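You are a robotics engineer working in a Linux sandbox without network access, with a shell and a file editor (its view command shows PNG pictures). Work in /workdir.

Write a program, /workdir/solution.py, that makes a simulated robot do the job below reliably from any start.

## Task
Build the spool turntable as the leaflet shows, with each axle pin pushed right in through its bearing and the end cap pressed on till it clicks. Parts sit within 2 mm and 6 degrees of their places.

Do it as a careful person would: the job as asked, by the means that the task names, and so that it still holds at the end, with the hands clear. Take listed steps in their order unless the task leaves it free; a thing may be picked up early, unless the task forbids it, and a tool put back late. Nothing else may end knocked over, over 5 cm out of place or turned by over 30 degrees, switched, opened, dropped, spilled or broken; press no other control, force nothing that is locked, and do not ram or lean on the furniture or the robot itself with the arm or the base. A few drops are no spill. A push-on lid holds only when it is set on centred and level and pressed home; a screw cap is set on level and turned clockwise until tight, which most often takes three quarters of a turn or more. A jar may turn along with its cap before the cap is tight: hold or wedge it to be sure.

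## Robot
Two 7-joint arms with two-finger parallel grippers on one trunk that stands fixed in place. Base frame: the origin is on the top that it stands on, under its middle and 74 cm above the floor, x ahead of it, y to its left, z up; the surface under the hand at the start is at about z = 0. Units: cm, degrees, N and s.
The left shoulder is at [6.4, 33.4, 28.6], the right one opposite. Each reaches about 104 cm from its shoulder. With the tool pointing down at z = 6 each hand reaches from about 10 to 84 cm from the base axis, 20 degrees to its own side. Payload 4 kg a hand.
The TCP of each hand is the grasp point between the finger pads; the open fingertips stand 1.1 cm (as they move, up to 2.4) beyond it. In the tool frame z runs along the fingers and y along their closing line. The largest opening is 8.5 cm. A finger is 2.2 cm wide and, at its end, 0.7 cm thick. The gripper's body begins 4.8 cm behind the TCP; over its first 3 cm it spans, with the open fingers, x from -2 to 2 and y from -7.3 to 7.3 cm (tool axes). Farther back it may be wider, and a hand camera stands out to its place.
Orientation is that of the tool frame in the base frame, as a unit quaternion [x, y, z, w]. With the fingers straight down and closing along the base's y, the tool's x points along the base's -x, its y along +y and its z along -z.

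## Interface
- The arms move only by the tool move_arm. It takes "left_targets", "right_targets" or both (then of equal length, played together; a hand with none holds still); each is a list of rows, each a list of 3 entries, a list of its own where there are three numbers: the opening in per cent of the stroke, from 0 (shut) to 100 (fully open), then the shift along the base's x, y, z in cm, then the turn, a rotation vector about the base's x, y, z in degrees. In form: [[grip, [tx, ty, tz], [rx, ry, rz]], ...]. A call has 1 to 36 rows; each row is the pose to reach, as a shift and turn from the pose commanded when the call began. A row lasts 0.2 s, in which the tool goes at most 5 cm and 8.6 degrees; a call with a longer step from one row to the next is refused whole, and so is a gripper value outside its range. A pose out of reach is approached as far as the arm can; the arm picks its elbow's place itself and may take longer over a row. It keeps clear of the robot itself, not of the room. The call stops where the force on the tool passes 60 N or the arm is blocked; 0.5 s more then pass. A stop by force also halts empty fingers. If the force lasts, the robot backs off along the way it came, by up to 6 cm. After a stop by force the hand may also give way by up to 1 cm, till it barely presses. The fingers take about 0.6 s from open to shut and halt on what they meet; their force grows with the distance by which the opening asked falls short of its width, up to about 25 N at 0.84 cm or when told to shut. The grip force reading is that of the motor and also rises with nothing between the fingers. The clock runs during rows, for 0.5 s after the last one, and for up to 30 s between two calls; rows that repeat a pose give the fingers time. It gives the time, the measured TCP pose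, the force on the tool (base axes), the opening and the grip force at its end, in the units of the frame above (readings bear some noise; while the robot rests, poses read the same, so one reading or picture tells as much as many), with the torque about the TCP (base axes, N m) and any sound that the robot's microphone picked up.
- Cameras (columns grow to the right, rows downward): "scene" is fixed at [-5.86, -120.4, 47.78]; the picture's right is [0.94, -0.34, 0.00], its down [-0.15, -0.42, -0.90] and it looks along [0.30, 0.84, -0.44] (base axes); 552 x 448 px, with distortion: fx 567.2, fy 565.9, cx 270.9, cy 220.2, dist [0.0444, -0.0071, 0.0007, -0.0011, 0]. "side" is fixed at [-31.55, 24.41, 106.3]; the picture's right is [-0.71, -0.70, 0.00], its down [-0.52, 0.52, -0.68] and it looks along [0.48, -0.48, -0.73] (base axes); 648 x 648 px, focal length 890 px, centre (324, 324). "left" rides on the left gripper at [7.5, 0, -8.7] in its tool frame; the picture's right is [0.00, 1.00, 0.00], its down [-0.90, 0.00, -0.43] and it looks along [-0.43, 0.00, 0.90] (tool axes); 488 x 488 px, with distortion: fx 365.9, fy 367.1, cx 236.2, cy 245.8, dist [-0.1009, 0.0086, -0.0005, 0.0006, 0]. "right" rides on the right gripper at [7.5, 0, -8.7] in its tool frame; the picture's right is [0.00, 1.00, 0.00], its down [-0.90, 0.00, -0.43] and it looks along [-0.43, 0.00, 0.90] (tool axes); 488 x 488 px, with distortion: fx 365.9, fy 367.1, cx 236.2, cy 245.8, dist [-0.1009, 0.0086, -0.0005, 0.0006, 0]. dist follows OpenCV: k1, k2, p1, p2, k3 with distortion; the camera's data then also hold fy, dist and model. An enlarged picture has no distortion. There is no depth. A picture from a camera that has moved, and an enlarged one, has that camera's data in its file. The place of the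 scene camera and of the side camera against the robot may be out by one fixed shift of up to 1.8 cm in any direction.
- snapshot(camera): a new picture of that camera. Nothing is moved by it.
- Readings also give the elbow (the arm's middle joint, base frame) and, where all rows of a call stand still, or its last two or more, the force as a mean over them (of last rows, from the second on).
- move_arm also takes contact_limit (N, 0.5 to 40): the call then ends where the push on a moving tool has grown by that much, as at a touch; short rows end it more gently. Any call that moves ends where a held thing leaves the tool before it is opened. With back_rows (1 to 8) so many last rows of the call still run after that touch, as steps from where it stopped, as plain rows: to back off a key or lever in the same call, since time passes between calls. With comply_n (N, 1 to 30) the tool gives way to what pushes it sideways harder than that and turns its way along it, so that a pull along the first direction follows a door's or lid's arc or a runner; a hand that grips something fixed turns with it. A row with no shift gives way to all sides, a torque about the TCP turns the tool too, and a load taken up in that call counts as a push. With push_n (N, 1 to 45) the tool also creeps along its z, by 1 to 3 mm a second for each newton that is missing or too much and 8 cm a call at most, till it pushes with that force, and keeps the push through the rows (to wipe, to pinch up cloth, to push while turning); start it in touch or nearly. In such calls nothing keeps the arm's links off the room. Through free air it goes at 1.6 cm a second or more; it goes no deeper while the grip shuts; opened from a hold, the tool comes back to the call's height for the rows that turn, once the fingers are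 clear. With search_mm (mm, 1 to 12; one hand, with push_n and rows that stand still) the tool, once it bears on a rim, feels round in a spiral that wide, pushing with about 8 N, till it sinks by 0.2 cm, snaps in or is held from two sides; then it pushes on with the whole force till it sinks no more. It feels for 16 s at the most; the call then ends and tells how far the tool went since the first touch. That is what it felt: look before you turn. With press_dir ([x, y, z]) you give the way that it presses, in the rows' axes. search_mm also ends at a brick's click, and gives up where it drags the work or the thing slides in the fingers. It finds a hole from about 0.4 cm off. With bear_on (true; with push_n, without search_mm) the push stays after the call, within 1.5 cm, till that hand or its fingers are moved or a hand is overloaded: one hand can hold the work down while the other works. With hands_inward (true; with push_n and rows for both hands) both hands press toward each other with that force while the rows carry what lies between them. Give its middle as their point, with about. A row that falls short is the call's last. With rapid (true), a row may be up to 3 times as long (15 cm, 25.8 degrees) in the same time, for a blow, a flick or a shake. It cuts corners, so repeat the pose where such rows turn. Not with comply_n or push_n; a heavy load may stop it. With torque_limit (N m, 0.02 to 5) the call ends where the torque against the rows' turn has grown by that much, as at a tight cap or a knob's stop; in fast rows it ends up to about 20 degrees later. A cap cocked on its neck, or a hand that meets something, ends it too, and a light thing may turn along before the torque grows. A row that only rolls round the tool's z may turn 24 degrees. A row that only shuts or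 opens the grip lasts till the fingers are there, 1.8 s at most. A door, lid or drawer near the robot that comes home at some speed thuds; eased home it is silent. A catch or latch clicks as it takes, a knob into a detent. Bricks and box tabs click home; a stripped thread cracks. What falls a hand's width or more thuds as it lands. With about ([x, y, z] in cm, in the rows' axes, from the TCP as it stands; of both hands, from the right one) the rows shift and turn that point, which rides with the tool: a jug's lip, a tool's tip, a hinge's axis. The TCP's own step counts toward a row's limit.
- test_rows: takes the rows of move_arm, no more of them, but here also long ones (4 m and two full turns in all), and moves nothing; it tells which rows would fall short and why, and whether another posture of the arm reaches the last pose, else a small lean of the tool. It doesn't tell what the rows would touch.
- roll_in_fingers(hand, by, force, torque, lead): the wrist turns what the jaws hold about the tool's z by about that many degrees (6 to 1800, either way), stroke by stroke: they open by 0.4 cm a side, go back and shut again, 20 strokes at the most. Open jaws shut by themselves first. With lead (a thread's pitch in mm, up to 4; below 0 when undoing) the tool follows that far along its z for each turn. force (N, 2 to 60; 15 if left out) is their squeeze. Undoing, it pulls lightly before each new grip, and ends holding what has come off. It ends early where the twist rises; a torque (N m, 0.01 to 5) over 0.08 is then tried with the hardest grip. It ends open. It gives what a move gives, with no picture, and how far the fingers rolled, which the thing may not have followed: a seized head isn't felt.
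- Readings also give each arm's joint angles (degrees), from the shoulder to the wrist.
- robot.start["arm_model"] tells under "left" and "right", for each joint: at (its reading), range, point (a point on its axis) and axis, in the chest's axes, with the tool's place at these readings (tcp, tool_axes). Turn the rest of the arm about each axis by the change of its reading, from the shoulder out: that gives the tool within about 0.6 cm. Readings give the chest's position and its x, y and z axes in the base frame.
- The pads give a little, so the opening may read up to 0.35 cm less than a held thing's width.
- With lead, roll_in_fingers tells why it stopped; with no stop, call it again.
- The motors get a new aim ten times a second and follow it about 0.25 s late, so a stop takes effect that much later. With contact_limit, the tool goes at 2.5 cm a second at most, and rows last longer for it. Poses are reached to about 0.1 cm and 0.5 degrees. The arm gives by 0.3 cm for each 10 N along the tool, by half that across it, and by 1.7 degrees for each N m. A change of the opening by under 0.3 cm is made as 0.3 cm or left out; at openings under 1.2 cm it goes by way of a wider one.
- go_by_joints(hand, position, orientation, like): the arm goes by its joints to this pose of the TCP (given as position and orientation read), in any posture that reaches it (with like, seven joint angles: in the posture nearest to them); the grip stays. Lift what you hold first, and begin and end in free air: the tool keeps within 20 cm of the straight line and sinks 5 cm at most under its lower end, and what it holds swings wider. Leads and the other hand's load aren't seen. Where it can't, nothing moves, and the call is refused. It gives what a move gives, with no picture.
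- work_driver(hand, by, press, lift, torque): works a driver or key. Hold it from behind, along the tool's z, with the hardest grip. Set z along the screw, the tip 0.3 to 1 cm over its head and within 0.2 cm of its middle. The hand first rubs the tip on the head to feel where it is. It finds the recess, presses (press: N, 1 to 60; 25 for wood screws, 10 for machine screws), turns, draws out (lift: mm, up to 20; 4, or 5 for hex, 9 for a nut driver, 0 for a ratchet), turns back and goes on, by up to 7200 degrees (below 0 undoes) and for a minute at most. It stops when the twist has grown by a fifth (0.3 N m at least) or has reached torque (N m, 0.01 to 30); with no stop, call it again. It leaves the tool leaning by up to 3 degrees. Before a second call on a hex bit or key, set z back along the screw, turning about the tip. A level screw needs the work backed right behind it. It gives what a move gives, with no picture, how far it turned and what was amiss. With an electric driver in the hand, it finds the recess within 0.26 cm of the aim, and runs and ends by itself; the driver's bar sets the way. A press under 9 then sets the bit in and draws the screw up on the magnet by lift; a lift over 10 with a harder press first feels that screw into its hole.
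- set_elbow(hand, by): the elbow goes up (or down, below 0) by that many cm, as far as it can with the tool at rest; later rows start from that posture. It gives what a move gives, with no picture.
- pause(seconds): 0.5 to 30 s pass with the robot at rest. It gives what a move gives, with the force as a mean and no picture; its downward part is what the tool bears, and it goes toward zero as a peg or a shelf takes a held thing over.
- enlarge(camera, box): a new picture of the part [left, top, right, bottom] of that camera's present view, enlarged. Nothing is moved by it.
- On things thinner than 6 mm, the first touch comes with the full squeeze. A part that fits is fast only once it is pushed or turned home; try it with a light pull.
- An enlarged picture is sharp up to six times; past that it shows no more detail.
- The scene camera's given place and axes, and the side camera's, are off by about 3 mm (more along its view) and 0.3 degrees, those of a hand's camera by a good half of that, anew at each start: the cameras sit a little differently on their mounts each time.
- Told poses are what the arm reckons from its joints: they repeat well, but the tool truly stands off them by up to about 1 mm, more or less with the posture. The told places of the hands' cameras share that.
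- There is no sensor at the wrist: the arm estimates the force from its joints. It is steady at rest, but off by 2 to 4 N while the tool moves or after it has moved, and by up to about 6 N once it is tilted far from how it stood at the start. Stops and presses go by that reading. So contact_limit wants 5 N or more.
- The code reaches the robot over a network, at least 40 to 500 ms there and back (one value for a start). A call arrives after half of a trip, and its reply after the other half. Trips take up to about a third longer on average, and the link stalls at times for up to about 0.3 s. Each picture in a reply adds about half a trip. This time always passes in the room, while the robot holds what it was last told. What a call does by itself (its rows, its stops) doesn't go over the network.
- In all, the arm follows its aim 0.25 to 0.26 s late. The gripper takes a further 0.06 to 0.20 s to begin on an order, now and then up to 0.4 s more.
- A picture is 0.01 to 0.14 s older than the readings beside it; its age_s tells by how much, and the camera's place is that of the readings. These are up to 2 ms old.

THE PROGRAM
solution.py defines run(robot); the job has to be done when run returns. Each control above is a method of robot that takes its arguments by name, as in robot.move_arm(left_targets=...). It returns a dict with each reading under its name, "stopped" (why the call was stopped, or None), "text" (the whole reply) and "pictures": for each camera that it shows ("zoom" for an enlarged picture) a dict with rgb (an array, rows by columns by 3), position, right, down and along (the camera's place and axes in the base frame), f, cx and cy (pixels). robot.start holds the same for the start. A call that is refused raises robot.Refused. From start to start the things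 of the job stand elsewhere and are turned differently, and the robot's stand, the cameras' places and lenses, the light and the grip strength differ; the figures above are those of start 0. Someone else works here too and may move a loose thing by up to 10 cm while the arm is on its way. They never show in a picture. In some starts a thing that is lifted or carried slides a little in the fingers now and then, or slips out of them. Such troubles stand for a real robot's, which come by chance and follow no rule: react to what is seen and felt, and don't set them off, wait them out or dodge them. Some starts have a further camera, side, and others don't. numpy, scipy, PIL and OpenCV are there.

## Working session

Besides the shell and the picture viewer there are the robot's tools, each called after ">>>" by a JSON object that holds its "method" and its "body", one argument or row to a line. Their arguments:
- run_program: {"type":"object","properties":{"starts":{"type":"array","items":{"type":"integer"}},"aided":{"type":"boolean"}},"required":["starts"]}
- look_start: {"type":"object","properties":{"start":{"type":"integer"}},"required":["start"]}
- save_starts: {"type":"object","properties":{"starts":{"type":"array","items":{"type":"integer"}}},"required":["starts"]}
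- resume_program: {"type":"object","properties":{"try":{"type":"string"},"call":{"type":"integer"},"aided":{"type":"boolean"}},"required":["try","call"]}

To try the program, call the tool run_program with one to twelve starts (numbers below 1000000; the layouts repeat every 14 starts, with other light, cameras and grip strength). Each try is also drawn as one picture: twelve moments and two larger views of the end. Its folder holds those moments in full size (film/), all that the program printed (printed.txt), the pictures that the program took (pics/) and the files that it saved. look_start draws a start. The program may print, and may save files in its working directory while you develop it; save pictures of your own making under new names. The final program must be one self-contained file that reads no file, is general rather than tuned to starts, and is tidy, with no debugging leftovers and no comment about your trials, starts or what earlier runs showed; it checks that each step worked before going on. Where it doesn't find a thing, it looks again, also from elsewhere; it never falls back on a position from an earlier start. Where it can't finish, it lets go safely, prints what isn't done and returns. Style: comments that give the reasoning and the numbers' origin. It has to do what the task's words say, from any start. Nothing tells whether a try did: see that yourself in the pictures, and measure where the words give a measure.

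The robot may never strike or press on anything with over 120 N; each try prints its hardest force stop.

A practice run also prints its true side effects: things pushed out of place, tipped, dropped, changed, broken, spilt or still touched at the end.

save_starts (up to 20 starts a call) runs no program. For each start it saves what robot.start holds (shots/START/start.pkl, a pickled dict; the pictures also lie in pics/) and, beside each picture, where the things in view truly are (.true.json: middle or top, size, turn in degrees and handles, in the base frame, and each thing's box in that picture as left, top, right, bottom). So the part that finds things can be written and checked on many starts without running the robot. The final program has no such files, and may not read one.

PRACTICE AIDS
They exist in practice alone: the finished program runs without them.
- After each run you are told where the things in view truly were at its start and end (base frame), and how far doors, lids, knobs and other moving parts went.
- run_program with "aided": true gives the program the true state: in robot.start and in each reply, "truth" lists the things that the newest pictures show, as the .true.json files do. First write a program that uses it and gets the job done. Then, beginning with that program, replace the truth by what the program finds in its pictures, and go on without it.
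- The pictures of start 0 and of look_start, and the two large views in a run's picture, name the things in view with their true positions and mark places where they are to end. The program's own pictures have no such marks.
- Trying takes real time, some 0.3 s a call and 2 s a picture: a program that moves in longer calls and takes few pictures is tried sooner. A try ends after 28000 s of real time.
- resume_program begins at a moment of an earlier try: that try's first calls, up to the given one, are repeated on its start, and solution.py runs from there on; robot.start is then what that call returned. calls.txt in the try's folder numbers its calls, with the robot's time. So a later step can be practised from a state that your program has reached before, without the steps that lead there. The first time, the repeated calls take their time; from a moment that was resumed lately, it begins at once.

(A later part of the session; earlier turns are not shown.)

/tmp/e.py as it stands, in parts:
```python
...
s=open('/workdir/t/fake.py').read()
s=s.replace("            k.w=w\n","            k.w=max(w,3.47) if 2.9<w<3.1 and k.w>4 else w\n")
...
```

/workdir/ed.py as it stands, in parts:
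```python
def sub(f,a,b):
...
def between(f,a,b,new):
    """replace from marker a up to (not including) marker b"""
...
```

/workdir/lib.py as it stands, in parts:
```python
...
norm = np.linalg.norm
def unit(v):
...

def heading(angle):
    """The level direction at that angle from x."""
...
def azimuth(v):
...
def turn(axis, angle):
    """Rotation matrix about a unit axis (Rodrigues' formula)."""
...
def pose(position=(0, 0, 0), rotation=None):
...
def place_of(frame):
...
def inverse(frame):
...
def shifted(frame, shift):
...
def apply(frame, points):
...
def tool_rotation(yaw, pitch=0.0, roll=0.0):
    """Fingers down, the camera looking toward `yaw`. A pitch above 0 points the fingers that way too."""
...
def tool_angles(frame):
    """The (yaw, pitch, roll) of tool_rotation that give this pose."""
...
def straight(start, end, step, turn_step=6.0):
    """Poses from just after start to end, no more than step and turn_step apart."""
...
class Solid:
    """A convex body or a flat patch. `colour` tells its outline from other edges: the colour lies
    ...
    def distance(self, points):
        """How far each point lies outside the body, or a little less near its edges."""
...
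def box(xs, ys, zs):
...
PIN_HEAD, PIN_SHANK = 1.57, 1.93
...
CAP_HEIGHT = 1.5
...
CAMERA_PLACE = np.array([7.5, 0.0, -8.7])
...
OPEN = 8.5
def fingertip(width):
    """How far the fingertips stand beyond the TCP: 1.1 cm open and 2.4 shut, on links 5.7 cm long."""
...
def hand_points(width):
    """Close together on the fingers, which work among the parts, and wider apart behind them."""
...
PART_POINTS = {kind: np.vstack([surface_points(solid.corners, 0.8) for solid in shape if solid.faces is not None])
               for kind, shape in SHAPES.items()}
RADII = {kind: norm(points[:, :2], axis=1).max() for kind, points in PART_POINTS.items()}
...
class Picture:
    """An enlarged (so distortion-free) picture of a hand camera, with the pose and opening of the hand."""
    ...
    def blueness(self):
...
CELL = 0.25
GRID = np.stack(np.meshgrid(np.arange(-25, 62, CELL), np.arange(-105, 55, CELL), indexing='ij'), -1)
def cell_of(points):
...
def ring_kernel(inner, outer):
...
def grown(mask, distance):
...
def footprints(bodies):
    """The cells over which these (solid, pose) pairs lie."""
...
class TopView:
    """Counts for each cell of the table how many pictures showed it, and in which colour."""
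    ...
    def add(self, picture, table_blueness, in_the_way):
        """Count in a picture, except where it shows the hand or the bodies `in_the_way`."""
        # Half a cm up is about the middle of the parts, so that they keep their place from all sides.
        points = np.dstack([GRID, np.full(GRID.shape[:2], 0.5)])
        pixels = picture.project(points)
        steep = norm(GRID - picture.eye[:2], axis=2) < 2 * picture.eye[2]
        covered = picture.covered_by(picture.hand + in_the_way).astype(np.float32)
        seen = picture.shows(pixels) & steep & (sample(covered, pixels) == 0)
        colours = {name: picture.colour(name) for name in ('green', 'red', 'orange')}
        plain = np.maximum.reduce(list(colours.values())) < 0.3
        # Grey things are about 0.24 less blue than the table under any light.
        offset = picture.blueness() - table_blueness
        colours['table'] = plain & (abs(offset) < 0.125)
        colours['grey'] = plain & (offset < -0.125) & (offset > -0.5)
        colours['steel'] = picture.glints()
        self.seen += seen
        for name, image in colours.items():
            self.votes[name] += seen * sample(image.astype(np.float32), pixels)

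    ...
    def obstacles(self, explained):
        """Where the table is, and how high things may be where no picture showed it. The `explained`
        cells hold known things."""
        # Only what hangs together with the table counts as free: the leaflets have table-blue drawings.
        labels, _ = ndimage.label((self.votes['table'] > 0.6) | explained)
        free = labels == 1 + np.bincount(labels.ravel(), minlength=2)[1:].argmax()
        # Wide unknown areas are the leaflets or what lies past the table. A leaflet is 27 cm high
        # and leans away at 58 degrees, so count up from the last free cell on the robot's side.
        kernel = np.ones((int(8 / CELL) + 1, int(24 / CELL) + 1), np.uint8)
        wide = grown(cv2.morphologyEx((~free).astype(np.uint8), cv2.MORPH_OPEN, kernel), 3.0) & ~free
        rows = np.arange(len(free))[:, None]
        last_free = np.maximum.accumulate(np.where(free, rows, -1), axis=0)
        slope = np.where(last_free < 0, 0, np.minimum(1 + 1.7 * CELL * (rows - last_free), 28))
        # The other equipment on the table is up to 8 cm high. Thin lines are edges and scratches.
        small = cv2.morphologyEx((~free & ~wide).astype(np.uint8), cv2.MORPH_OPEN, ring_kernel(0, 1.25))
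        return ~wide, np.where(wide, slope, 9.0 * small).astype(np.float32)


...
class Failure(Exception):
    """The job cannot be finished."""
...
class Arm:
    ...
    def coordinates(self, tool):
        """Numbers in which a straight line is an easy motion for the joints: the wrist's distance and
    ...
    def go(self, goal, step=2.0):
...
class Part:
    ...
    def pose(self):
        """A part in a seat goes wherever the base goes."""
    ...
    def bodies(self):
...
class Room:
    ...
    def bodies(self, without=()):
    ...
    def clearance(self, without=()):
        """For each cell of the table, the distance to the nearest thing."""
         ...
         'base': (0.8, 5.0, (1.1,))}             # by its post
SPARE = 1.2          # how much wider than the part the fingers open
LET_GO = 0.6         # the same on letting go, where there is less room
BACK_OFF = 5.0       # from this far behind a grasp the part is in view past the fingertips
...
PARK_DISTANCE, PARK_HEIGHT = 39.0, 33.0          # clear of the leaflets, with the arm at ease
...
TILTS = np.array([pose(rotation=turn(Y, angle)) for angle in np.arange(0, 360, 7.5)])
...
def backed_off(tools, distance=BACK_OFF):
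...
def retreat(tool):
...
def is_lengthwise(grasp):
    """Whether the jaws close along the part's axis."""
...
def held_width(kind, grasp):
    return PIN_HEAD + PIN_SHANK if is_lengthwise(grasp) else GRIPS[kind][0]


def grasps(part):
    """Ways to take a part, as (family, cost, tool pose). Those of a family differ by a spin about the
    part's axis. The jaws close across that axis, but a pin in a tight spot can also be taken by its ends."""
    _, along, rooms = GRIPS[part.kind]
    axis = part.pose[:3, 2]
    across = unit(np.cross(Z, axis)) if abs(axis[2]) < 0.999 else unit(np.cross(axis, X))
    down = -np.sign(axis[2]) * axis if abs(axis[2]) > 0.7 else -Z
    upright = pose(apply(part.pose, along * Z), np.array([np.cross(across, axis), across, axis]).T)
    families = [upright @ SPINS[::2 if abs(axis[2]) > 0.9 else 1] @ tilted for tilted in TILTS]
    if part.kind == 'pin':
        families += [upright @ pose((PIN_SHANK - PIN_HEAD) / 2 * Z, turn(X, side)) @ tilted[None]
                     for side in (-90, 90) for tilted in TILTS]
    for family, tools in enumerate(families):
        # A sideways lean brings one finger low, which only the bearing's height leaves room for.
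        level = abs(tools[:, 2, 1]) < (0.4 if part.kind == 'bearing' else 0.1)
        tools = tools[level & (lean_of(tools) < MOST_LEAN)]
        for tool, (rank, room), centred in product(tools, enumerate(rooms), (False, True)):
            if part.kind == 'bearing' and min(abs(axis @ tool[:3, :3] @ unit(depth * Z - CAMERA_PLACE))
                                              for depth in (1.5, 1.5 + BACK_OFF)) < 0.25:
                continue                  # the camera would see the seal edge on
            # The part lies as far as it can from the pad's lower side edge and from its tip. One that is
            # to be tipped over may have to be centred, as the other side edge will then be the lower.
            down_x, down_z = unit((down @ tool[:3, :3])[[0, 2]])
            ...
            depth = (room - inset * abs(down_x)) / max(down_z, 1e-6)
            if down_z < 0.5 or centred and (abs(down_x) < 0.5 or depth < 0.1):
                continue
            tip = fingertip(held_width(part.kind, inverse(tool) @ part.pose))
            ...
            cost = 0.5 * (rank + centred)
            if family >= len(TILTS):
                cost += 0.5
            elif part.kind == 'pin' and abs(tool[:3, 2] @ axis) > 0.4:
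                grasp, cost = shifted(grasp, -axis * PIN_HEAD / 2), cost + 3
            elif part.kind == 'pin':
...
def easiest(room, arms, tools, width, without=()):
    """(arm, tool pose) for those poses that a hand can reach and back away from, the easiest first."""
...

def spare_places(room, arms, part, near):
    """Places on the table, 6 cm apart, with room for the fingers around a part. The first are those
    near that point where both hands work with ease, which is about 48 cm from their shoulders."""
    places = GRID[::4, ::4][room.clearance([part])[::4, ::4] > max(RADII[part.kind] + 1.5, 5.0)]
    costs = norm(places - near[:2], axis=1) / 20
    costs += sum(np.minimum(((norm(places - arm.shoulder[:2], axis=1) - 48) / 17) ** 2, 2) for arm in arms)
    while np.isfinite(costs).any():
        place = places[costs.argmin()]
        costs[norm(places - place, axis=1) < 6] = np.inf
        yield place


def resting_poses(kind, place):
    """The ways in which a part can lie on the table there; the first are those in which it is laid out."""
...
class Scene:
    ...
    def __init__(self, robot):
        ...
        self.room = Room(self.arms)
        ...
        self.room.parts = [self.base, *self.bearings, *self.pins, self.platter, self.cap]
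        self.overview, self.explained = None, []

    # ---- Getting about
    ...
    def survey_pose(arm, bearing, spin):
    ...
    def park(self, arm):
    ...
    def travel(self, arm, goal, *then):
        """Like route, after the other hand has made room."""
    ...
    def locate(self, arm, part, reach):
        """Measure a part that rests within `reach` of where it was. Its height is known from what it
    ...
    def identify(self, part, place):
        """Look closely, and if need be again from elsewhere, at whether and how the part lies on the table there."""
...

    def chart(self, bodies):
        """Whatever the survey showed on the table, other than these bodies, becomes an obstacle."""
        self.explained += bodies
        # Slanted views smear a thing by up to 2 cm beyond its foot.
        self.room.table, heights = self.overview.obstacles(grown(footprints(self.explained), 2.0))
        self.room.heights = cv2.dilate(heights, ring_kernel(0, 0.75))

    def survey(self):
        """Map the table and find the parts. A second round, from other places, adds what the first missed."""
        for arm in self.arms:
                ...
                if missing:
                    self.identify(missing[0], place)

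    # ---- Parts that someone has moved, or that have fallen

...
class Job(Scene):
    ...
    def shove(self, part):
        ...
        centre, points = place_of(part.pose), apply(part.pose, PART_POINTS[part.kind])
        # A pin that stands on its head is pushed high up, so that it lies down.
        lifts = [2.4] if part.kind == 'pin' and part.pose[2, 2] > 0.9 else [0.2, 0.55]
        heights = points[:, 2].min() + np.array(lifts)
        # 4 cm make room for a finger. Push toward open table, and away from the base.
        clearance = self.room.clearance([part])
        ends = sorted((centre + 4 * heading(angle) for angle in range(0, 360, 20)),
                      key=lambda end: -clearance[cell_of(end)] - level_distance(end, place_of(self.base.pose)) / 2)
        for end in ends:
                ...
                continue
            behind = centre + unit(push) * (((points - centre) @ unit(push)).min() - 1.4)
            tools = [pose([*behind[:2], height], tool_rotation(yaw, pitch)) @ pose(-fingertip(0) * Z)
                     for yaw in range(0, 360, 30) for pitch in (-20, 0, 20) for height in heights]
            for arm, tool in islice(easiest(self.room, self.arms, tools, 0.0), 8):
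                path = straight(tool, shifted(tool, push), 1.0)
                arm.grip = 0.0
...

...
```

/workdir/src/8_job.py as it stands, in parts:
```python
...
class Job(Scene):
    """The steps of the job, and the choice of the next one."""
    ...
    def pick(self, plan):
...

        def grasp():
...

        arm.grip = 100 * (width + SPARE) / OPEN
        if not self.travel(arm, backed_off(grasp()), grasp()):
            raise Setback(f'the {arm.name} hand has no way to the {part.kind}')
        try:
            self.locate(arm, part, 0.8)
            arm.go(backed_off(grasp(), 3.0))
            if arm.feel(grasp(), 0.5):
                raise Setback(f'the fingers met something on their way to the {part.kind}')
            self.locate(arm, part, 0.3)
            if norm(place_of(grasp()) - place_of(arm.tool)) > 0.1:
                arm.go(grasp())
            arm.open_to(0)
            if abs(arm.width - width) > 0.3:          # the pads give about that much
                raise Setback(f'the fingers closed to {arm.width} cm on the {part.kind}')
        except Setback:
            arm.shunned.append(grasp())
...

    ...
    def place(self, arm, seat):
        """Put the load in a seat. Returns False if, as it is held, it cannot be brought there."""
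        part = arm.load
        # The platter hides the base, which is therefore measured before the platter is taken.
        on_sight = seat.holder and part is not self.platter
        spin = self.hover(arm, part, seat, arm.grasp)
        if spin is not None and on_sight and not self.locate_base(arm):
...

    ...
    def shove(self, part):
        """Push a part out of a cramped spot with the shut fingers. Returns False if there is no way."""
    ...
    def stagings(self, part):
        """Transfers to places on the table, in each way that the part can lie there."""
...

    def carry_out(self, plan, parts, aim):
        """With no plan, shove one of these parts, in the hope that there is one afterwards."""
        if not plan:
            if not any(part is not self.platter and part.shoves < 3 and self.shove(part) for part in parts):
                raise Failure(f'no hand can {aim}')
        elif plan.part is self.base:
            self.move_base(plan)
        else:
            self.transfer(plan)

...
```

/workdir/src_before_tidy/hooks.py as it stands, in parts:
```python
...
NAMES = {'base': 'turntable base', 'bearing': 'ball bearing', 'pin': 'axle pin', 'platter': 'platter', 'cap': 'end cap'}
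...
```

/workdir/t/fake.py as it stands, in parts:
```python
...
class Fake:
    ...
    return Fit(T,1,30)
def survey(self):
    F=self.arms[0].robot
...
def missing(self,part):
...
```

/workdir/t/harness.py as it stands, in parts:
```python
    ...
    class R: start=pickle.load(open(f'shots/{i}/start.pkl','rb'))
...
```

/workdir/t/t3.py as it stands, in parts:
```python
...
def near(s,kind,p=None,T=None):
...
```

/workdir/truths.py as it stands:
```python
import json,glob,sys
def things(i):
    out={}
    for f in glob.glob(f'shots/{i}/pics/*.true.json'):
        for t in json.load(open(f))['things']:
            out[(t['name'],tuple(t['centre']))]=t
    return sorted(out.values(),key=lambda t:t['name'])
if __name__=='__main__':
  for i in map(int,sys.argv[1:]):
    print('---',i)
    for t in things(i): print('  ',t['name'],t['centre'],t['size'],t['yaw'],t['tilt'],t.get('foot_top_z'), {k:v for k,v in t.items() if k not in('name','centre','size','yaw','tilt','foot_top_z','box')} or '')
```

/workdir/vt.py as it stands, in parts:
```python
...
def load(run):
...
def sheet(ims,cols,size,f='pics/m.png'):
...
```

```bash
cd /workdir; cat > t/t31.py <<'E'
from vt import *
import pickle, sys, glob
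for r in sorted(glob.glob('runs/030_*')+glob.glob('runs/029_*')):
    d=pickle.load(open(r+'/rec.pkl','rb')); h=d['heights']
    L={}
    for rec in d['rec']:
        for t in rec['truth'] or []:
            if t['name']=='leaflet': L[round(t['centre'][1])]=t
    out=[]
    for t in L.values():
        if r.endswith('14'): print(t)
        c=np.array(t['centre']); n=heading(t['yaw']+90); s=heading(t['yaw'])
        if n[0]<0: n=-n
        row=[]
        for a in (-17,0,17):
            xs=np.arange(-15,0,0.1); hh=h[cell_of(c+a*s+xs[:,None]*n)]
            row.append(round(xs[np.argmax(hh>0)],1))
        ys=np.arange(15,30,0.1)
        for sg in (-1,1):
            row.append(round(ys[np.argmin(h[cell_of(c+sg*ys[:,None]*s-3*n)]>0)],1))
        row.append(round(float(h[cell_of(c)]),1))
        out.append([float(x) for x in row])
    print(r[5:],out)
E
./py t/t31.py | cut -c1-300
```

```text
029_start16 [[-10.7, -10.2, -10.2, 15.0, 22.4, 18.9], [-10.3, -10.5, -10.5, 22.1, 22.2, 19.3]]
029_start21 [[-10.2, -10.4, -10.6, 21.9, 22.2, 18.9], [-10.5, -10.5, -10.5, 15.0, 22.2, 19.3]]
029_start28 [[-9.2, -10.5, -10.5, 22.2, 21.9, 19.3], [-10.3, -10.4, -10.5, 22.1, 22.3, 18.9]]
029_start30 [[-10.5, -10.5, -10.5, 15.0, 21.9, 19.3], [-10.3, -10.5, -10.5, 22.1, 22.2, 19.3]]
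029_start31 [[-10.2, -7.2, -4.7, 21.9, 16.4, 9.1], [-10.5, -10.6, -10.7, 22.4, 22.0, 19.3]]
029_start33 [[-10.5, -10.5, -10.5, 15.0, 22.4, 19.3], [-10.4, -10.3, -12.0, 22.3, 15.0, 18.9]]
029_start34 [[-10.4, -10.6, -10.5, 22.0, 22.0, 18.9], [-10.7, -10.7, -10.5, 15.0, 22.2, 19.7]]
029_start35 [[-10.2, -10.4, -10.6, 21.7, 22.4, 18.9], [-10.5, -10.5, -10.5, 15.0, 21.9, 19.3]]
029_start36 [[-10.3, -10.5, -10.5, 22.0, 22.4, 19.3], [-10.5, -10.5, -10.5, 15.0, 22.2, 19.3]]
029_start37 [[-10.5, -10.5, -10.5, 22.4, 21.7, 19.3], [-10.6, -10.4, -10.3, 22.1, 22.6, 18.9]]
029_start40 [[-10.3, -10.5, -10.6, 21.8, 22.1, 18.9], [-10.7, -10.7, -10.5, 22.4, 22.2, 19.7]]
029_start41 [[-10.7, -10.7, -10.5, 22.2, 21.9, 19.7], [-10.3, -10.4, -10.5, 21.9, 22.2, 18.9]]
{'name': 'leaflet', 'centre': [48.9, 17.0, 13.3], 'size': [42.0, 19.3, 26.5], 'yaw': -90.0, 'tilt': 0, 'foot_top_z': [0.0, 26.5]}
{'name': 'leaflet', 'centre': [48.2, -38.3, 13.3], 'size': [42.0, 19.3, 26.5], 'yaw': -88.0, 'tilt': 0, 'foot_top_z': [0.0, 26.5]}
030_start14 [[-10.7, -10.5, -10.5, 23.2, 21.9, 19.3], [-10.4, -10.5, -10.9, 22.1, 22.3, 19.3]]
030_start17 [[-10.7, -10.5, -10.5, 22.2, 22.2, 19.3], [-10.2, -10.6, -10.7, 21.9, 22.2, 19.3]]
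030_start20 [[-10.4, -10.6, -10.5, 22.0, 22.2, 19.3], [-10.7, -10.5, -10.5, 15.0, 22.2, 19.3]]
030_start22 [[-10.3, -10.3, -10.5, 22.0, 22.1, 19.3], [-11.0, -10.5, -10.5, 15.0, 21.9, 19.3]]
030_start27 [[-10.5, -10.2, -10.2, 22.4, 21.9, 18.9], [-10.3, -10.4, -10.5, 21.9, 22.2, 18.9]]
030_start39 [[-10.2, -10.5, -10.7, 21.9, 22.0, 19.3], [-10.7, -10.7, -10.5, 15.0, 22.2, 19.7]]
```

```bash
cd /workdir; ./py t/t30.py 029_start31 029_start28; ./lg 030_start14 138 150 | cut -c1-230; cat exp/e14.py | head -50; ls runs | tail -n 45 | tr '\n' ' '; tail -n 12 runs/027*/printed.txt runs/028*/printed.txt | cut -c1-220 | head -50
```

```text
139 223 see#36 locate r bearing s=.95 L=11 d=[.01 .06 .02] a=.8 z=1.57 err [.09 .02 .07] T [28.9, -24.8, 1.5] y0 t90
140 226 mv r 2 [29.33 -24.57 3.19] [-90 8 -7] F [1. 0. 1.6] w 2.15 q [29 32 6 134 3 24 64] 
141 228 mv r 3 [29.15 -24.6 5.15] [-90 8 -8] F [-1.7 1.1 -.7] w 2.15 q [29 29 6 133 3 28 64] 
143 229 see#37 measure_load r bearing s=.87 L=13 d=[.13 0. .05] a=.8 z=3.58 err [.04 -.01 .08] T [28.9, -24.8, 3.5] y1 t90
143 229 PLACE bearing 2 in its fork
145 233 mv r 24 [29.4 -33.49 6.62] [-138 13 -1] F [-1.6 1.9 .8] w .0 q [23 27 21 135 -4 31 42] stopped in row 10 (right hand): the held thing left the tool; the commanded pose is now the measured one stopped in row 10 (right hand)
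145 233 !! place the right arm stopped: stopped in row 10 (right hand): the held thing left the tool; the commanded pose is now the measured one
145 233 RECOVER 
148 237 mv r 2 [29.4 -33.49 6.62] [-138 13 -1] F [-1.6 2.1 -.3] w 1.21 q [23 27 21 135 -4 31 42] 
149 239 mv r 5 [29.88 -33.05 9.58] [-138 13 -1] F [-1.6 -1. -1.2] w 1.21 q [25 22 23 132 -2 38 40] 
149 239 SEARCH bearing

def run(robot):
    np.set_printoptions(precision=1, suppress=True, linewidth=200)
    job = Job(robot)
    job.survey()
    def bearings(reply): return np.array([t['centre'] + [t['tilt']] for t in reply['truth'] if t['name'] == 'ball bearing'])
    for part, (height, step) in zip(job.bearings[:3], ((1.2, 1.0), (3.0, 2.0), (7.4, 3.0))):
      try:
        plan = cheapest(plan_transfer(job.room, job.arms, part, seat) for seat in job.steps[0])
        job.pick(plan); arm = plan.arm
        clear = job.room.clearance()
        near = (abs(norm(GRID - arm.shoulder[:2], axis=2) - 47) < 8) & (GRID[..., 0] < 34) & (GRID[..., 0] > 12) & (GRID[..., 1] < 10)
        place = GRID[np.unravel_index((clear * near).argmax(), clear.shape)]
        rot = tool_rotation(tool_angles(arm.tool)[0])
        top = pose([*place, 10], rot)
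        if not job.travel(arm, top):
            for yaw in range(0, 360, 45):
                top = pose([*place, 10], tool_rotation(yaw))
                if job.travel(arm, top): break
        way = top[:3, 1] * (1 if clear[cell_of(place + 10 * top[:2, 1])] > clear[cell_of(place - 10 * top[:2, 1])] else -1)
        start = pose([*(place - 4 * step * way[:2]), height + 2.6], top[:3, :3])
        arm.command(straight(arm.tool, start, 2.0))
        path = [shifted(start, k * step * way) for k in range(1, 8)]
        rows = arm.rows(path)
        for r in rows[2:]: r[0] = 60.0
        reply = arm.read(robot.move_arm(**{arm.name + '_targets': rows})); arm.load = None; arm.grip = 60.0; part.found = False
        b = bearings(reply); i = norm(b[:, :2] - place, axis=1).argmin()
        print('drop', height, step, 'at', place, 'way', way, 'clear', clear[cell_of(place)].round(1), reply['stopped'])
        track = [(reply['t'], b[i])]
        arm.command(straight(arm.tool, shifted(arm.tool, 6 * Z), 3))
        for dt in (0.5, 0.5, 1, 1, 2, 3):
            reply = robot.pause(seconds=dt); b = bearings(reply)
            track.append((reply['t'], b[norm(b[:, :3] - track[-1][1][:3], axis=1).argmin()] if len(b) != 4 else b[i]))
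        print('  ', ' '.join(f'{t - track[0][0]:.1f}:{p}' for t, p in track))
      except Exception as e: print('err', repr(e))
019_start4 020_start4 021_start4 022_start2 023_start1 023_start8 024_start0 024_start5 024_start6 024_start8 025_start13 025_start3 025_start5 025_start6 025_start8 025_start9 026_start15 026_start16 026_start18 026_start19 026_start21 026_start24 026_start25 026_start26 027_start1 027_start3 028_start1 029_start16 029_start21 029_start28 029_start30 029_start31 029_start33 029_start34 029_start35 029_start36 029_start37 029_start40 029_start41 030_start14 030_start17 030_start20 030_start22 030_start27 030_start39 ==> runs/027_start1/printed.txt <==
drop 7.4 3.0 at [ 11.5 -46.8] way [-0.7 -0.7 -0. ] clear 9.8 None
err Setback('the left arm fell short')
err Setback('the left arm fell short')
err Setback('the left arm fell short')

==> runs/027_start3/printed.txt <==
err Setback('the left arm fell short')
err Setback('the left arm fell short')
err Setback('the left arm fell short')

==> runs/028_start1/printed.txt <==
drop 1.2 1.0 at [16.2 -4.8] way [-1. -0.  0.] clear 11.1 None
   0.0:[15.9 -4.8  1.1 91. ] 2.3:[16.  -4.8  1.1 90. ] 3.4:[16.  -4.8  1.1 90. ] 5.0:[16.  -4.8  1.1 90. ] 6.6:[16.  -4.8  1.1 90. ] 9.2:[16.  -4.8  1.1 90. ] 12.8:[16.  -4.8  1.1 90. ]
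drop 3.0 2.0 at [16.2 -4.8] way [-1. -0.  0.] clear 11.1 None
   0.0:[11.9 -4.8  1.1 90. ] 2.2:[11.  -4.8  1.1 90. ] 3.4:[11.  -4.8  1.1 90. ] 4.9:[11.  -4.8  1.1 90. ] 6.5:[11.  -4.8  1.1 90. ] 9.1:[11.  -4.8  1.1 90. ] 12.7:[11.  -4.8  1.1 90. ]
drop 7.4 3.0 at [16.2 -4.8] way [-1. -0.  0.] clear 11.1 None
   0.0:[ 18.3  -7.1   0.4 180. ] 2.3:[ 18.3  -7.1   0.4 180. ] 3.4:[ 18.3  -7.1   0.4 180. ] 5.0:[ 18.3  -7.1   0.4 180. ] 6.6:[ 18.3  -7.1   0.4 180. ] 9.2:[ 18.3  -7.1   0.4 180. ] 12.8:[ 18.3  -7.1   0.4 180. ]
```

View /workdir/pics/m.png

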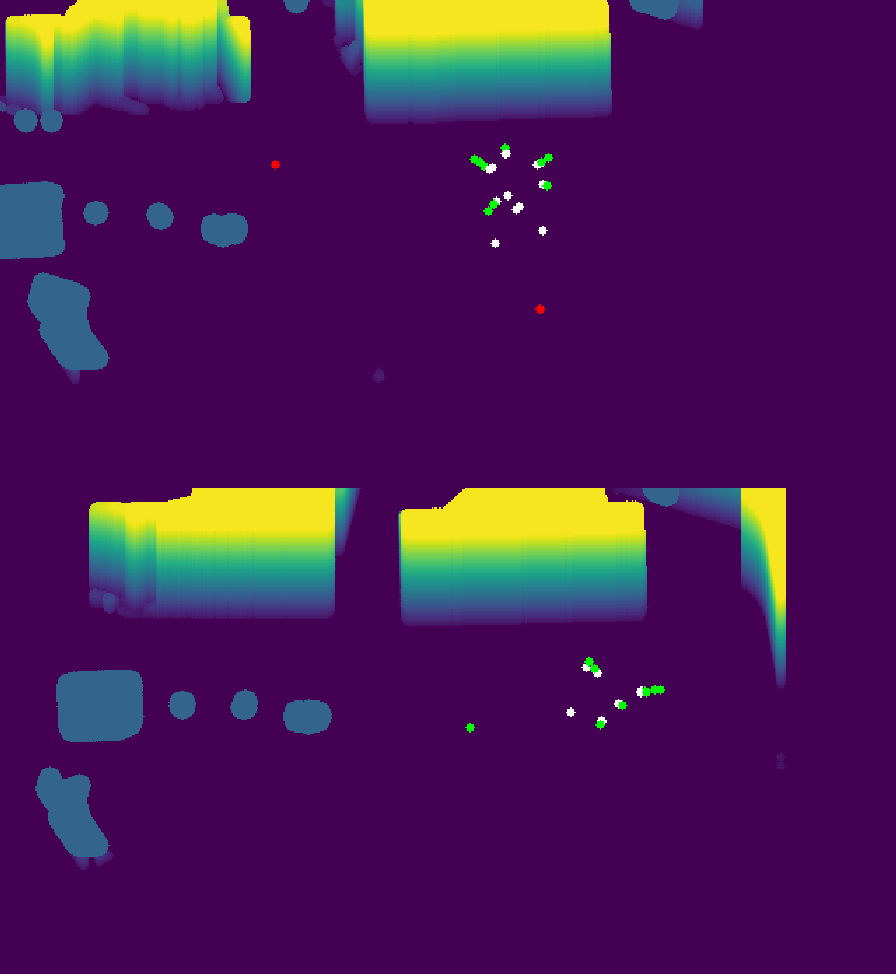

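```bash
cd /workdir; cat > t/t32.py <<'E'
from vt import *
import pickle, sys, glob
def pictures(r):
    d=pickle.load(open(glob.glob(f'runs/{r}')[0]+'/rec.pkl','rb')); out=[]
    mounts={}; tints={}
    for rec in d['rec']:
        if rec['tint'] is not None and rec['arm'] not in mounts: mounts[rec['arm']]=rec['mount']; tints[rec['arm']]=rec['tint']
    for rec in d['rec']:
        if rec['who']!='wide': break
        data=dict(rec['data']); data['rgb']=cv2.imdecode(data['rgb'],1)
        P=Picture(data,rec['tool'],rec['width'],mounts.get(rec['arm'],CAMERA_PLACE)); P.arm=rec['arm']; P.tint=tints.get(rec['arm']); out.append(P)
    return out,d
if __name__=='__main__':
    ims=[]
    for r in sys.argv[1:]:
        Ps,d=pictures(r)
        for P in Ps[:3]:
            im=P.rgb[:,:,::-1].astype('u1'); ims.append(im[::-1,::-1])
            off=P.blueness()-P.tint; m=(abs(off)<.125); ims.append((im*(0.3+0.7*m[...,None])).astype('u1')[::-1,::-1])
    sheet(ims,6,220)
E
./py t/t32.py 029_start31 029_start28 030_start22
```

```text
(no output)
```

View /workdir/pics/m.png

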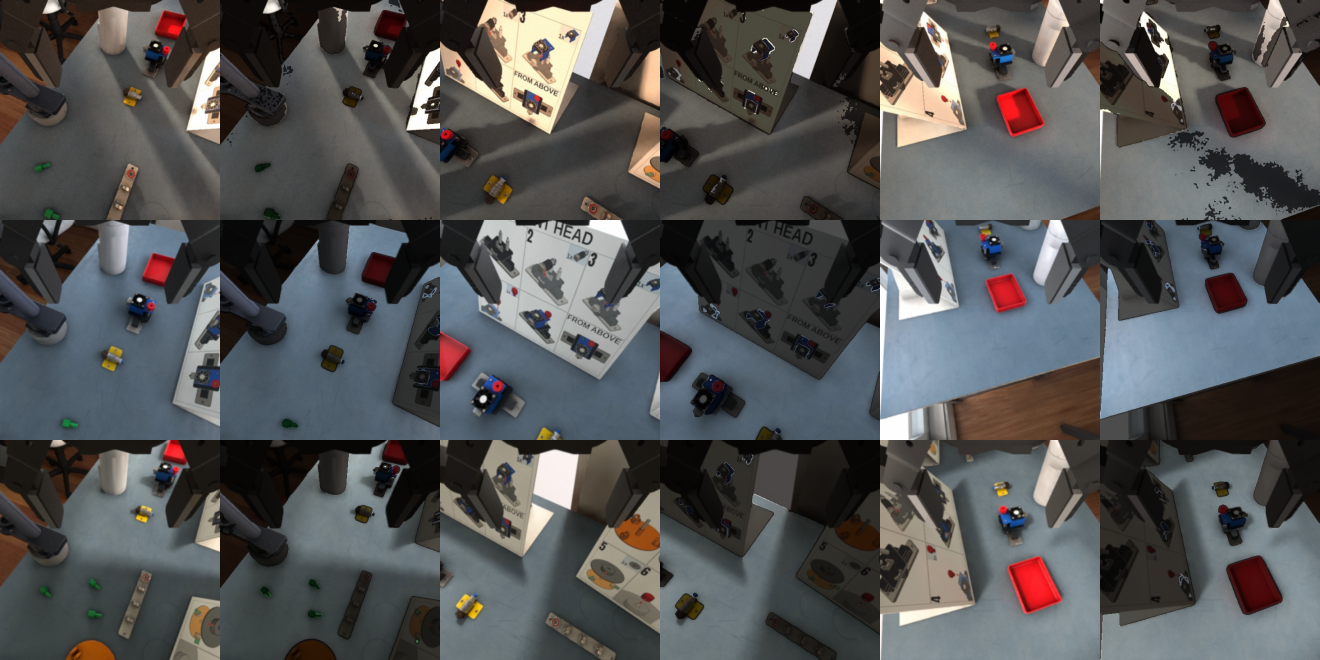

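```bash
cd /workdir; cp -r src src_ctx8_start; cat > /tmp/e1.py <<'E'
import sys; sys.path.insert(0,'/workdir')
from ed import sub, between
# clipped pixels
sub(4,"""        plain = np.maximum.reduce(list(colours.values())) < 0.3
""","""        # White paper that is over-exposed has no colour to tell it by.
        plain = (np.maximum.reduce(list(colours.values())) < 0.3) & (picture.rgb.max(2) < 245)
""")
sub(4,"np.minimum(1 + 1.7 * CELL * (rows - last_free), 28))","np.minimum(1.7 * CELL * (rows - last_free - 0.5), 27))")
sub(4,"9.0 * small","8.0 * small")
between(7,"    def chart(self, bodies):","    def survey(self):",'''    def chart(self, bodies):
        """Whatever the survey showed on the table, other than these bodies, becomes an obstacle."""
        self.explained += bodies
        # Slanted views smear a thing by up to 2 cm beyond its foot.
        self.room.table, heights = self.overview.obstacles(grown(footprints(self.explained), 2.0))
        # The map is good to 3 mm. The hands keep a cm further off, unless a part lies too near for that.
        self.room.heights = heights if self.cramped else cv2.dilate(heights + (heights > 0), ring_kernel(0, 0.75))

''')
sub(7,"        self.overview, self.explained = None, []\n","        self.overview, self.explained, self.cramped = None, [], False\n")
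sub(7,"""                    self.identify(missing[0], place)
""","""                    self.identify(missing[0], place)
        self.chart(self.room.bodies())
""")
# lengthwise grasps
sub(6,"SPARE = 1.2 ","LENGTHS = {'pin': PIN_HEAD + PIN_SHANK, 'bearing': 0.7, 'cap': CAP_HEIGHT}\nSPARE = 1.2 ")
sub(6,"return PIN_HEAD + PIN_SHANK if is_lengthwise(grasp) else","return LENGTHS[kind] if is_lengthwise(grasp) else")
sub(6,"but a pin in a tight spot can also be taken by its ends.","but a small part in a tight spot can be taken by its ends.")
sub(6,"""    if part.kind == 'pin':
        families += [upright @ pose((PIN_SHANK - PIN_HEAD) / 2 * Z, turn(X, side)) @ tilted[None]
                     for side in (-90, 90) for tilted in TILTS]
""","""    if part.kind in LENGTHS:
        middle = (PIN_SHANK - PIN_HEAD) / 2 * Z if part.kind == 'pin' else 0 * Z
        families += [upright @ pose(middle, turn(X, side)) @ tilted[None] for side in (-90, 90) for tilted in TILTS]
""")
sub(6,"""            if part.kind == 'bearing' and min(abs(axis @ tool[:3, :3] @ unit(depth * Z - CAMERA_PLACE))
                                              for depth in (1.5, 1.5 + BACK_OFF)) < 0.25:
                continue                  # the camera would see the seal edge on
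""","""            by_ends = family >= len(TILTS)
            facing = min(abs(axis @ tool[:3, :3] @ unit(depth * Z - CAMERA_PLACE)) for depth in (1.5, 1.5 + BACK_OFF))
            if part.kind == 'bearing' and facing < 0.25 and not by_ends:
                continue                  # the camera would see the seal edge on
""")
sub(6,"""            if family >= len(TILTS):
                cost += 0.5
""","""            if by_ends:
                cost += 0.5 if part.kind == 'pin' else 1.5
""")
sub(7,"""        part = arm.load
        guesses, axes, roll =""","""        part = arm.load
        if part.kind != 'pin' and is_lengthwise(arm.grasp):
            return          # the pads hide it, and held like that it only goes to another place on the table
        guesses, axes, roll =""")
sub(8,"""        arm.grip = 100 * (width + SPARE) / OPEN
        if not self.travel(arm, backed_off(grasp()), grasp()):""","""        def measure(reach):
            # A hand that takes a bearing by its faces sees it edge on, and goes by the last look at it.
            if not (part.kind == 'bearing' and is_lengthwise(plan.grasp)):
                self.locate(arm, part, reach)

        arm.grip = 100 * (width + SPARE) / OPEN
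        if not self.travel(arm, backed_off(grasp()), grasp()):""")
sub(8,"""            self.locate(arm, part, 0.8)
            arm.go(backed_off(grasp(), 3.0))""","""            measure(0.8)
            arm.go(backed_off(grasp(), 3.0))""")
sub(8,"            self.locate(arm, part, 0.3)\n            if norm","            measure(0.3)\n            if norm")
sub(8,"""give about that much
""","""give about that much
                part.found = False
""")
between(8,"    def carry_out(self, plan, parts, aim):","        elif plan.part is self.base:",'''    def carry_out(self, plan, parts, aim):
        """With no plan, make do with less room; failing that, shove one of these parts and plan again."""
        if not plan and not self.cramped:
            self.cramped = True
            self.chart([])
        elif not plan:
            if not any(part is not self.platter and part.shoves < 3 and self.shove(part) for part in parts):
                raise Failure(f'no hand can {aim}')
''')
E
python3 /tmp/e1.py; cat ed.py; sed -n '/def carry_out/,/def transfer/p' src/8_job.py
cat > t/dead.py <<'E'
# dev: which part poses can no hand get out of?  ./py t/dead.py RUN MODE N [seed]
import sys,time
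from fake import *
from t32 import pictures
def setup(r):
    Ps,d=pictures(r); n=int(r.split('start')[1]); F=Fake(n%14,0); F.seq=[]; job=Job(F)
    view=TopView()
    for P in Ps: view.add(P,P.tint,job.room.robot)
    job.overview=view; job.room.rack=F.room.rack
    for kind in NAMES:
        for a,p in zip([p for p in job.room.parts if p.kind==kind],[p for p in F.parts if p.kind==kind]): a.pose,a.found=p.pose.copy(),True
    job.chart(job.room.robot+job.room.bodies())
    L={}
    for rec in d['rec']:
        for t in rec['truth'] or []:
            if t['name'] not in NAMES.values(): L[t['name'],round(t['centre'][1])]=t
    true=[]
    for t in L.values():
        a,b,h=t['size']; fr=pose([*t['centre'][:2],0],turn(Z,t['yaw']))
        if t['name']=='leaflet': true.append((Solid(np.vstack([box((-21,21),(-9.65,9.65),[0]),box((-21,21),(6.9,7.3),[26.5])])),fr))
        else: true.append((Solid(box((-a/2,a/2),(-b/2,b/2),(0,t['centre'][2]+h/2))),fr))
    for arm in job.arms:
        arm.go(shifted(arm.tool, max(PARK_HEIGHT - arm.tool[2, 3], 0) * Z), 3.0); arm.go(job.survey_pose(arm, *arm.coordinates(arm.tool)[[1, 5]]), 3.0)
    for arm in job.arms: job.park(arm)
    return F,job,true
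def gap(job,true,part,frame):
    pts=apply(frame,PART_POINTS[part.kind])
    return min(s.distance(apply(inverse(f),pts)).min() for s,f in true+job.room.robot+job.room.bodies([part]))
def sample_pose(job,true,part,mode,R):
    B=place_of(job.base.pose)
    while True:
        if mode=='roll':
            p0=place_of(part.pose); c=p0+(B-p0)*R.rand()+np.r_[R.randn(2)*4,0]; a=R.rand()*360
            fr=pose([*c[:2],1.1],turn(Z,a+90)@np.array([Y,Z,X]).T)
            if gap(job,true,part,fr)<0.05: continue
            for k in range(160):
                nx=shifted(fr,.1*heading(a))
                if gap(job,true,part,nx)<0.02: return fr
                fr=nx
        else:
            c=place_of(part.pose)[:2] if R.rand()<.5 or part.kind in('platter',) else np.array(list(islice(spare_places(job.room,job.arms,part,B),2))[R.randint(2)])
            c=c+heading(R.rand()*360)[:2]*R.uniform(3,10); fs=resting_poses(part.kind,c); fr=fs[0 if part.kind!='bearing' else R.randint(2)]; fr=pose(place_of(fr),turn(Z,R.rand()*360)@fr[:3,:3])
            if gap(job,true,part,fr)>float(mode): return fr
def case(args):
    r,kind,mode,seed=args
    global CACHE
    if r not in CACHE: CACHE[r]=setup(r)
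    F,job,true=CACHE[r]; R=np.random.RandomState(seed); part=[p for p in job.room.parts if p.kind==kind][0]; home=part.pose; twin=[p for p in F.parts if p.kind==kind][0]
    fr=part.pose=twin.pose=sample_pose(job,true,part,mode,R); res='DEAD'; t=time.time(); worst=''
    for job.cramped in (False,True):
        job.chart([]); plan=next(job.stagings(part),None)
        if plan:
            res=('tight' if job.cramped else 'ok')+('-ends' if is_lengthwise(plan.grasp) and kind!='pin' else '')
            tool=fr@inverse(plan.grasp); pts=np.vstack([apply(T,hand_points(round(held_width(kind,plan.grasp)+SPARE,1))) for T in retreat(tool)])
            g=min(s.distance(apply(inverse(f),pts)).min() for s,f in true)
            if g<0.1: res+='-TOUCH'; worst=f'{g:.2f}'
            break
    else:
        try:
            if job.shove(part): res='shove'
        except Setback as e: res='ERR '+str(e)
        for arm in job.arms: job.park(arm); arm.shunned=[]
    part.pose=twin.pose=home; part.found=True; job.cramped=False; job.chart([])
    return res,f'{r[4:]} {kind} s{seed} {res} {worst} {place_of(fr).round(1)} ax{azimuth(fr[:3,2]):.0f} {time.time()-t:.0f}s'
CACHE={}
if __name__=='__main__':
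    from multiprocessing import Pool
    from collections import Counter
    runs=sys.argv[1].split(','); n=int(sys.argv[3])
    with Pool(2) as p:
        for km in sys.argv[2].split(','):
            kind,mode=km.split(':'); C=Counter(); bad=[]
            for res,line in p.imap(case,[(r,kind,mode,s) for r in runs for s in range(n)],chunksize=n):
                C[res]+=1
                if res[:2]!='ok' and res[:5]!='tight' and res!='shove' or 'TOUCH' in res: bad.append(line)
            print(km,dict(C)); print('\n'.join('   '+b for b in bad[:10]),flush=True)
E
export OMP_NUM_THREADS=1 OPENBLAS_NUM_THREADS=1; time timeout 570 ./py t/dead.py 030_start14,030_start22 bearing:roll,cap:roll,pin:1.5 12
```

```text
def sub(f,a,b):
    import glob
    f=glob.glob(f'/workdir/src/{f}*.py')[0]
    s=open(f).read(); assert s.count(a)==1,(f,a,s.count(a)); open(f,'w').write(s.replace(a,b))
def between(f,a,b,new):
    """replace from marker a up to (not including) marker b"""
    import glob
    f=glob.glob(f'/workdir/src/{f}*.py')[0]
    s=open(f).read(); assert s.count(a)==1,(f,a,s.count(a)); i=s.index(a); j=s.index(b,i+1) if b else len(s); open(f,'w').write(s[:i]+new+s[j:])
    def carry_out(self, plan, parts, aim):
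        """With no plan, make do with less room; failing that, shove one of these parts and plan again."""
        if not plan and not self.cramped:
            self.cramped = True
            self.chart([])
        elif not plan:
            if not any(part is not self.platter and part.shoves < 3 and self.shove(part) for part in parts):
                raise Failure(f'no hand can {aim}')
        elif plan.part is self.base:
            self.move_base(plan)
        else:
            self.transfer(plan)

    def transfer(self, plan):
bearing:roll {'ok': 17, 'DEAD': 1, 'ok-ends': 6}
   start14 bearing s6 DEAD  [ 37.7 -34.6   1.1] ax86 24s
cap:roll {'ok': 14, 'ok-ends': 3, 'DEAD': 6, 'shove': 1}
   start14 cap s3 DEAD  [ 38.2 -53.7   1.1] ax114 9s
   start22 cap s2 DEAD  [ 12.2 -33.3   1.1] ax-113 16s
   start22 cap s3 DEAD  [ 10.4 -28.6   1.1] ax-86 17s
   start22 cap s6 DEAD  [ 37.7 -29.6   1.1] ax86 16s
   start22 cap s9 DEAD  [  1.5 -37.4   1.1] ax138 10s
   start22 cap s11 DEAD  [ 11.9 -34.9   1.1] ax-95 13s
pin:1.5 {'ok': 23, 'DEAD': 1}
   start14 pin s9 DEAD  [ 47.2 -11.6   0.7] ax49 7s
real	2m3.475s
user	3m1.202s
sys	0m0.651s
```

```bash
cd /workdir; cat > /tmp/e2.py <<'E'
import sys; sys.path.insert(0,'/workdir')
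from ed import sub, between
sub(6,"""            if down_z < 0.5 or centred and (abs(down_x) < 0.5 or depth < 0.1):
""","""            # A flat face holds even if the pads stop 5 mm short of its middle.
            least = -0.55 if by_ends and part.kind != 'pin' else 0.1
            if down_z < 0.5 or centred and (abs(down_x) < 0.5 or depth < least):
""")
between(8,"        # A pin that stands on its head is pushed high up","        # 4 cm make room","""        # A pin that stands on its head is pushed high up, so that it lies down.
        height = points[:, 2].min() + (2.4 if part.kind == 'pin' and part.pose[2, 2] > 0.9 else 0.2)
        leans = [(0, 0)] + [sign * np.array(lean) for lean in ((20, 0), (40, 0), (0, 35)) for sign in (-1, 1)]
        hands = [pose(rotation=tool_rotation(yaw, *lean)) @ pose(-fingertip(0) * Z)
                 for yaw in range(0, 360, 30) for lean in leans]
        hands = [shifted(hand, (height - apply(hand, hand_points(0.0))[:, 2].min()) * Z) for hand in hands]
""")
between(8,"            behind = centre + unit(push)","            for arm, tool in islice(easiest(self.room, self.arms, tools, 0.0), 8):","""            back = ((points - centre) @ unit(push)).min()
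            tools = [shifted(hand, centre * [1, 1, 0] + (back - gap) * unit(push))
                     for hand in hands for gap in (1.4, 2.4)]
""")
sub(8,"path = straight(tool, shifted(tool, push), 1.0)","path = straight(tool, shifted(tool, push + unit(push)), 1.0)")
between(6,"def spare_places(","    while np.isfinite(costs).any():",'''def spare_places(room, arms, part, near):
    """Places on the table, 6 cm apart, with room for the fingers around a part. The first are those
    near that point where both hands work with ease, which is about 48 cm from their shoulders and a
    hand's width (13 cm) from the leaflets and the table's edges."""
    places = GRID[::4, ::4][room.clearance([part])[::4, ::4] > max(RADII[part.kind] + 1.5, 5.0)]
    costs = norm(places - near[:2], axis=1) / 20
    costs += sum(np.minimum(((norm(places - arm.shoulder[:2], axis=1) - 48) / 17) ** 2, 2) for arm in arms)
    costs += np.maximum(1 - CELL * ndimage.distance_transform_edt(room.table)[cell_of(places)] / 13, 0)
''')
E
python3 /tmp/e2.py; export OMP_NUM_THREADS=1 OPENBLAS_NUM_THREADS=1; cat > t/t33.py <<'E'
from dead import *
for r in ['030_start14','030_start17','030_start20','030_start22','030_start27','030_start39','029_start31','029_start16']:
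    F,job,true=setup(r); print(r,[tuple(p) for p in np.array(list(islice(spare_places(job.room,job.arms,job.pins[0],place_of(job.base.pose)),5))).astype(int).tolist()])
    if r=='030_start14':
        p=job.pins[0]; p.pose=resting_poses('pin',np.array([47,-11.4]))[0]
        for job.cramped in (False,True):
            job.chart([]); pl=next(job.stagings(p),None); print(pl and (pl.cost,pl.arm.name,tool_angles(p.pose@inverse(pl.grasp))))
        print(job.shove(p),[(place_of(a.tool),tool_angles(a.tool)) for a in job.arms])
    if r=='029_start31':
        h=job.room.heights; im=cv2.applyColorMap(np.clip(h*9,0,255).astype(np.uint8),cv2.COLORMAP_VIRIDIS); cv2.imwrite('pics/m.png',im[::-1,::-1])
E
./py t/t33.py; time timeout 500 ./py t/dead.py 030_start14,030_start22 bearing:roll,cap:roll,pin:1.5 12
```

```text
030_start14 [(30, -10), (36, -10), (27, -67), (29, -4), (42, -11)]
None
(np.float64(6.860753441220265), 'left', array([180. , -37.5,   0. ]))
True [(array([43.476, -9.878,  6.653]), array([ 90.003,  -0.   , -34.995])), (array([ 12.772, -71.412,  33.   ]), array([99.998, -0.001,  0.002]))]
030_start17 [(35, -1), (41, -1), (36, -7), (29, 2), (47, 0)]
030_start20 [(37, 5), (31, 3), (43, 6), (32, 9), (17, -8)]
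030_start22 [(22, -9), (36, 2), (22, 1), (36, 8), (22, 7)]
030_start27 [(33, -4), (39, -4), (27, -3), (45, -4), (31, 2)]
030_start39 [(22, -5), (38, 5), (22, 1), (30, 7), (44, 5)]
029_start31 [(35, -1), (41, 0), (36, -7), (29, 2), (22, -5)]
029_start16 [(36, 2), (42, 3), (36, -4), (42, -3), (22, -6)]
bearing:roll {'ok': 17, 'tight-ends': 1, 'ok-ends': 6}

cap:roll {'ok': 14, 'ok-ends': 5, 'DEAD': 4, 'tight-ends': 1}
   start14 cap s3 DEAD  [ 38.2 -53.7   1.1] ax114 13s
   start22 cap s2 DEAD  [ 12.2 -33.3   1.1] ax-113 19s
   start22 cap s3 DEAD  [ 10.4 -28.6   1.1] ax-86 18s
   start22 cap s11 DEAD  [ 11.9 -34.9   1.1] ax-95 18s
pin:1.5 {'ok': 24}

real	1m48.683s
user	2m41.777s
sys	0m0.587s
```

View /workdir/pics/m.png

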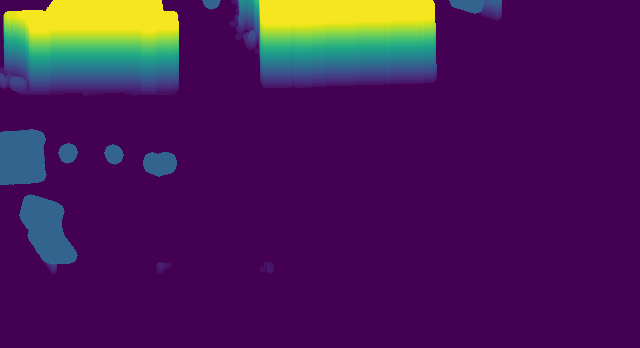

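```bash
cd /workdir; cat > /tmp/e3.py <<'E'
import sys; sys.path.insert(0,'/workdir')
from ed import sub, between
between(8,"            back = ((points - centre)","            for arm, tool in islice(easiest(self.room, self.arms, tools, 0.0), 8):","""            # The fingers start behind the part, and may catch it off centre.
            way = unit(push)
            starts = [centre * [1, 1, 0] + (((points - centre) @ way).min() - gap) * way + aside * np.cross(Z, way)
                      for gap in (1.4, 2.4) for aside in (0, -1, 1)]
            tools = [shifted(hand, start) for start in starts for hand in hands]
""")
sub(8,"shifted(tool, push + unit(push)), 1.0)","shifted(tool, push + way), 1.0)")
E
python3 /tmp/e3.py; export OMP_NUM_THREADS=1 OPENBLAS_NUM_THREADS=1; time timeout 575 ./py t/dead.py 030_start14,030_start22,030_start20,030_start27 cap:roll,bearing:roll,pin:1.0,cap:1.0,platter:1.0 12
```

```text
cap:roll {'ok': 20, 'ok-ends': 14, 'shove': 10, 'tight-ends': 1, 'DEAD': 3}
   start20 cap s6 DEAD  [  1.9 -28.3   1.1] ax-5 14s
   start20 cap s9 DEAD  [  0.6 -29.2   1.1] ax46 12s
   start20 cap s11 DEAD  [  2.9 -27.6   1.1] ax-9 13s
bearing:roll {'ok': 31, 'tight-ends': 1, 'ok-ends': 11, 'shove': 1, 'tight': 2, 'tight-ends-TOUCH': 2}
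   start20 bearing s6 tight-ends-TOUCH 0.04 [33.3 -9.6  1.1] ax86 19s
   start27 bearing s6 tight-ends-TOUCH 0.10 [ 40.1 -24.    1.1] ax86 16s
pin:1.0 {'ok': 46, 'tight-TOUCH': 1, 'shove': 1}
   start22 pin s3 tight-TOUCH -0.10 [38.5 -1.3  0.7] ax-155 4s
cap:1.0 {'ok': 47, 'shove': 1}

platter:1.0 {'ok': 48}

real	5m1.106s
user	7m51.276s
sys	0m1.165s
```

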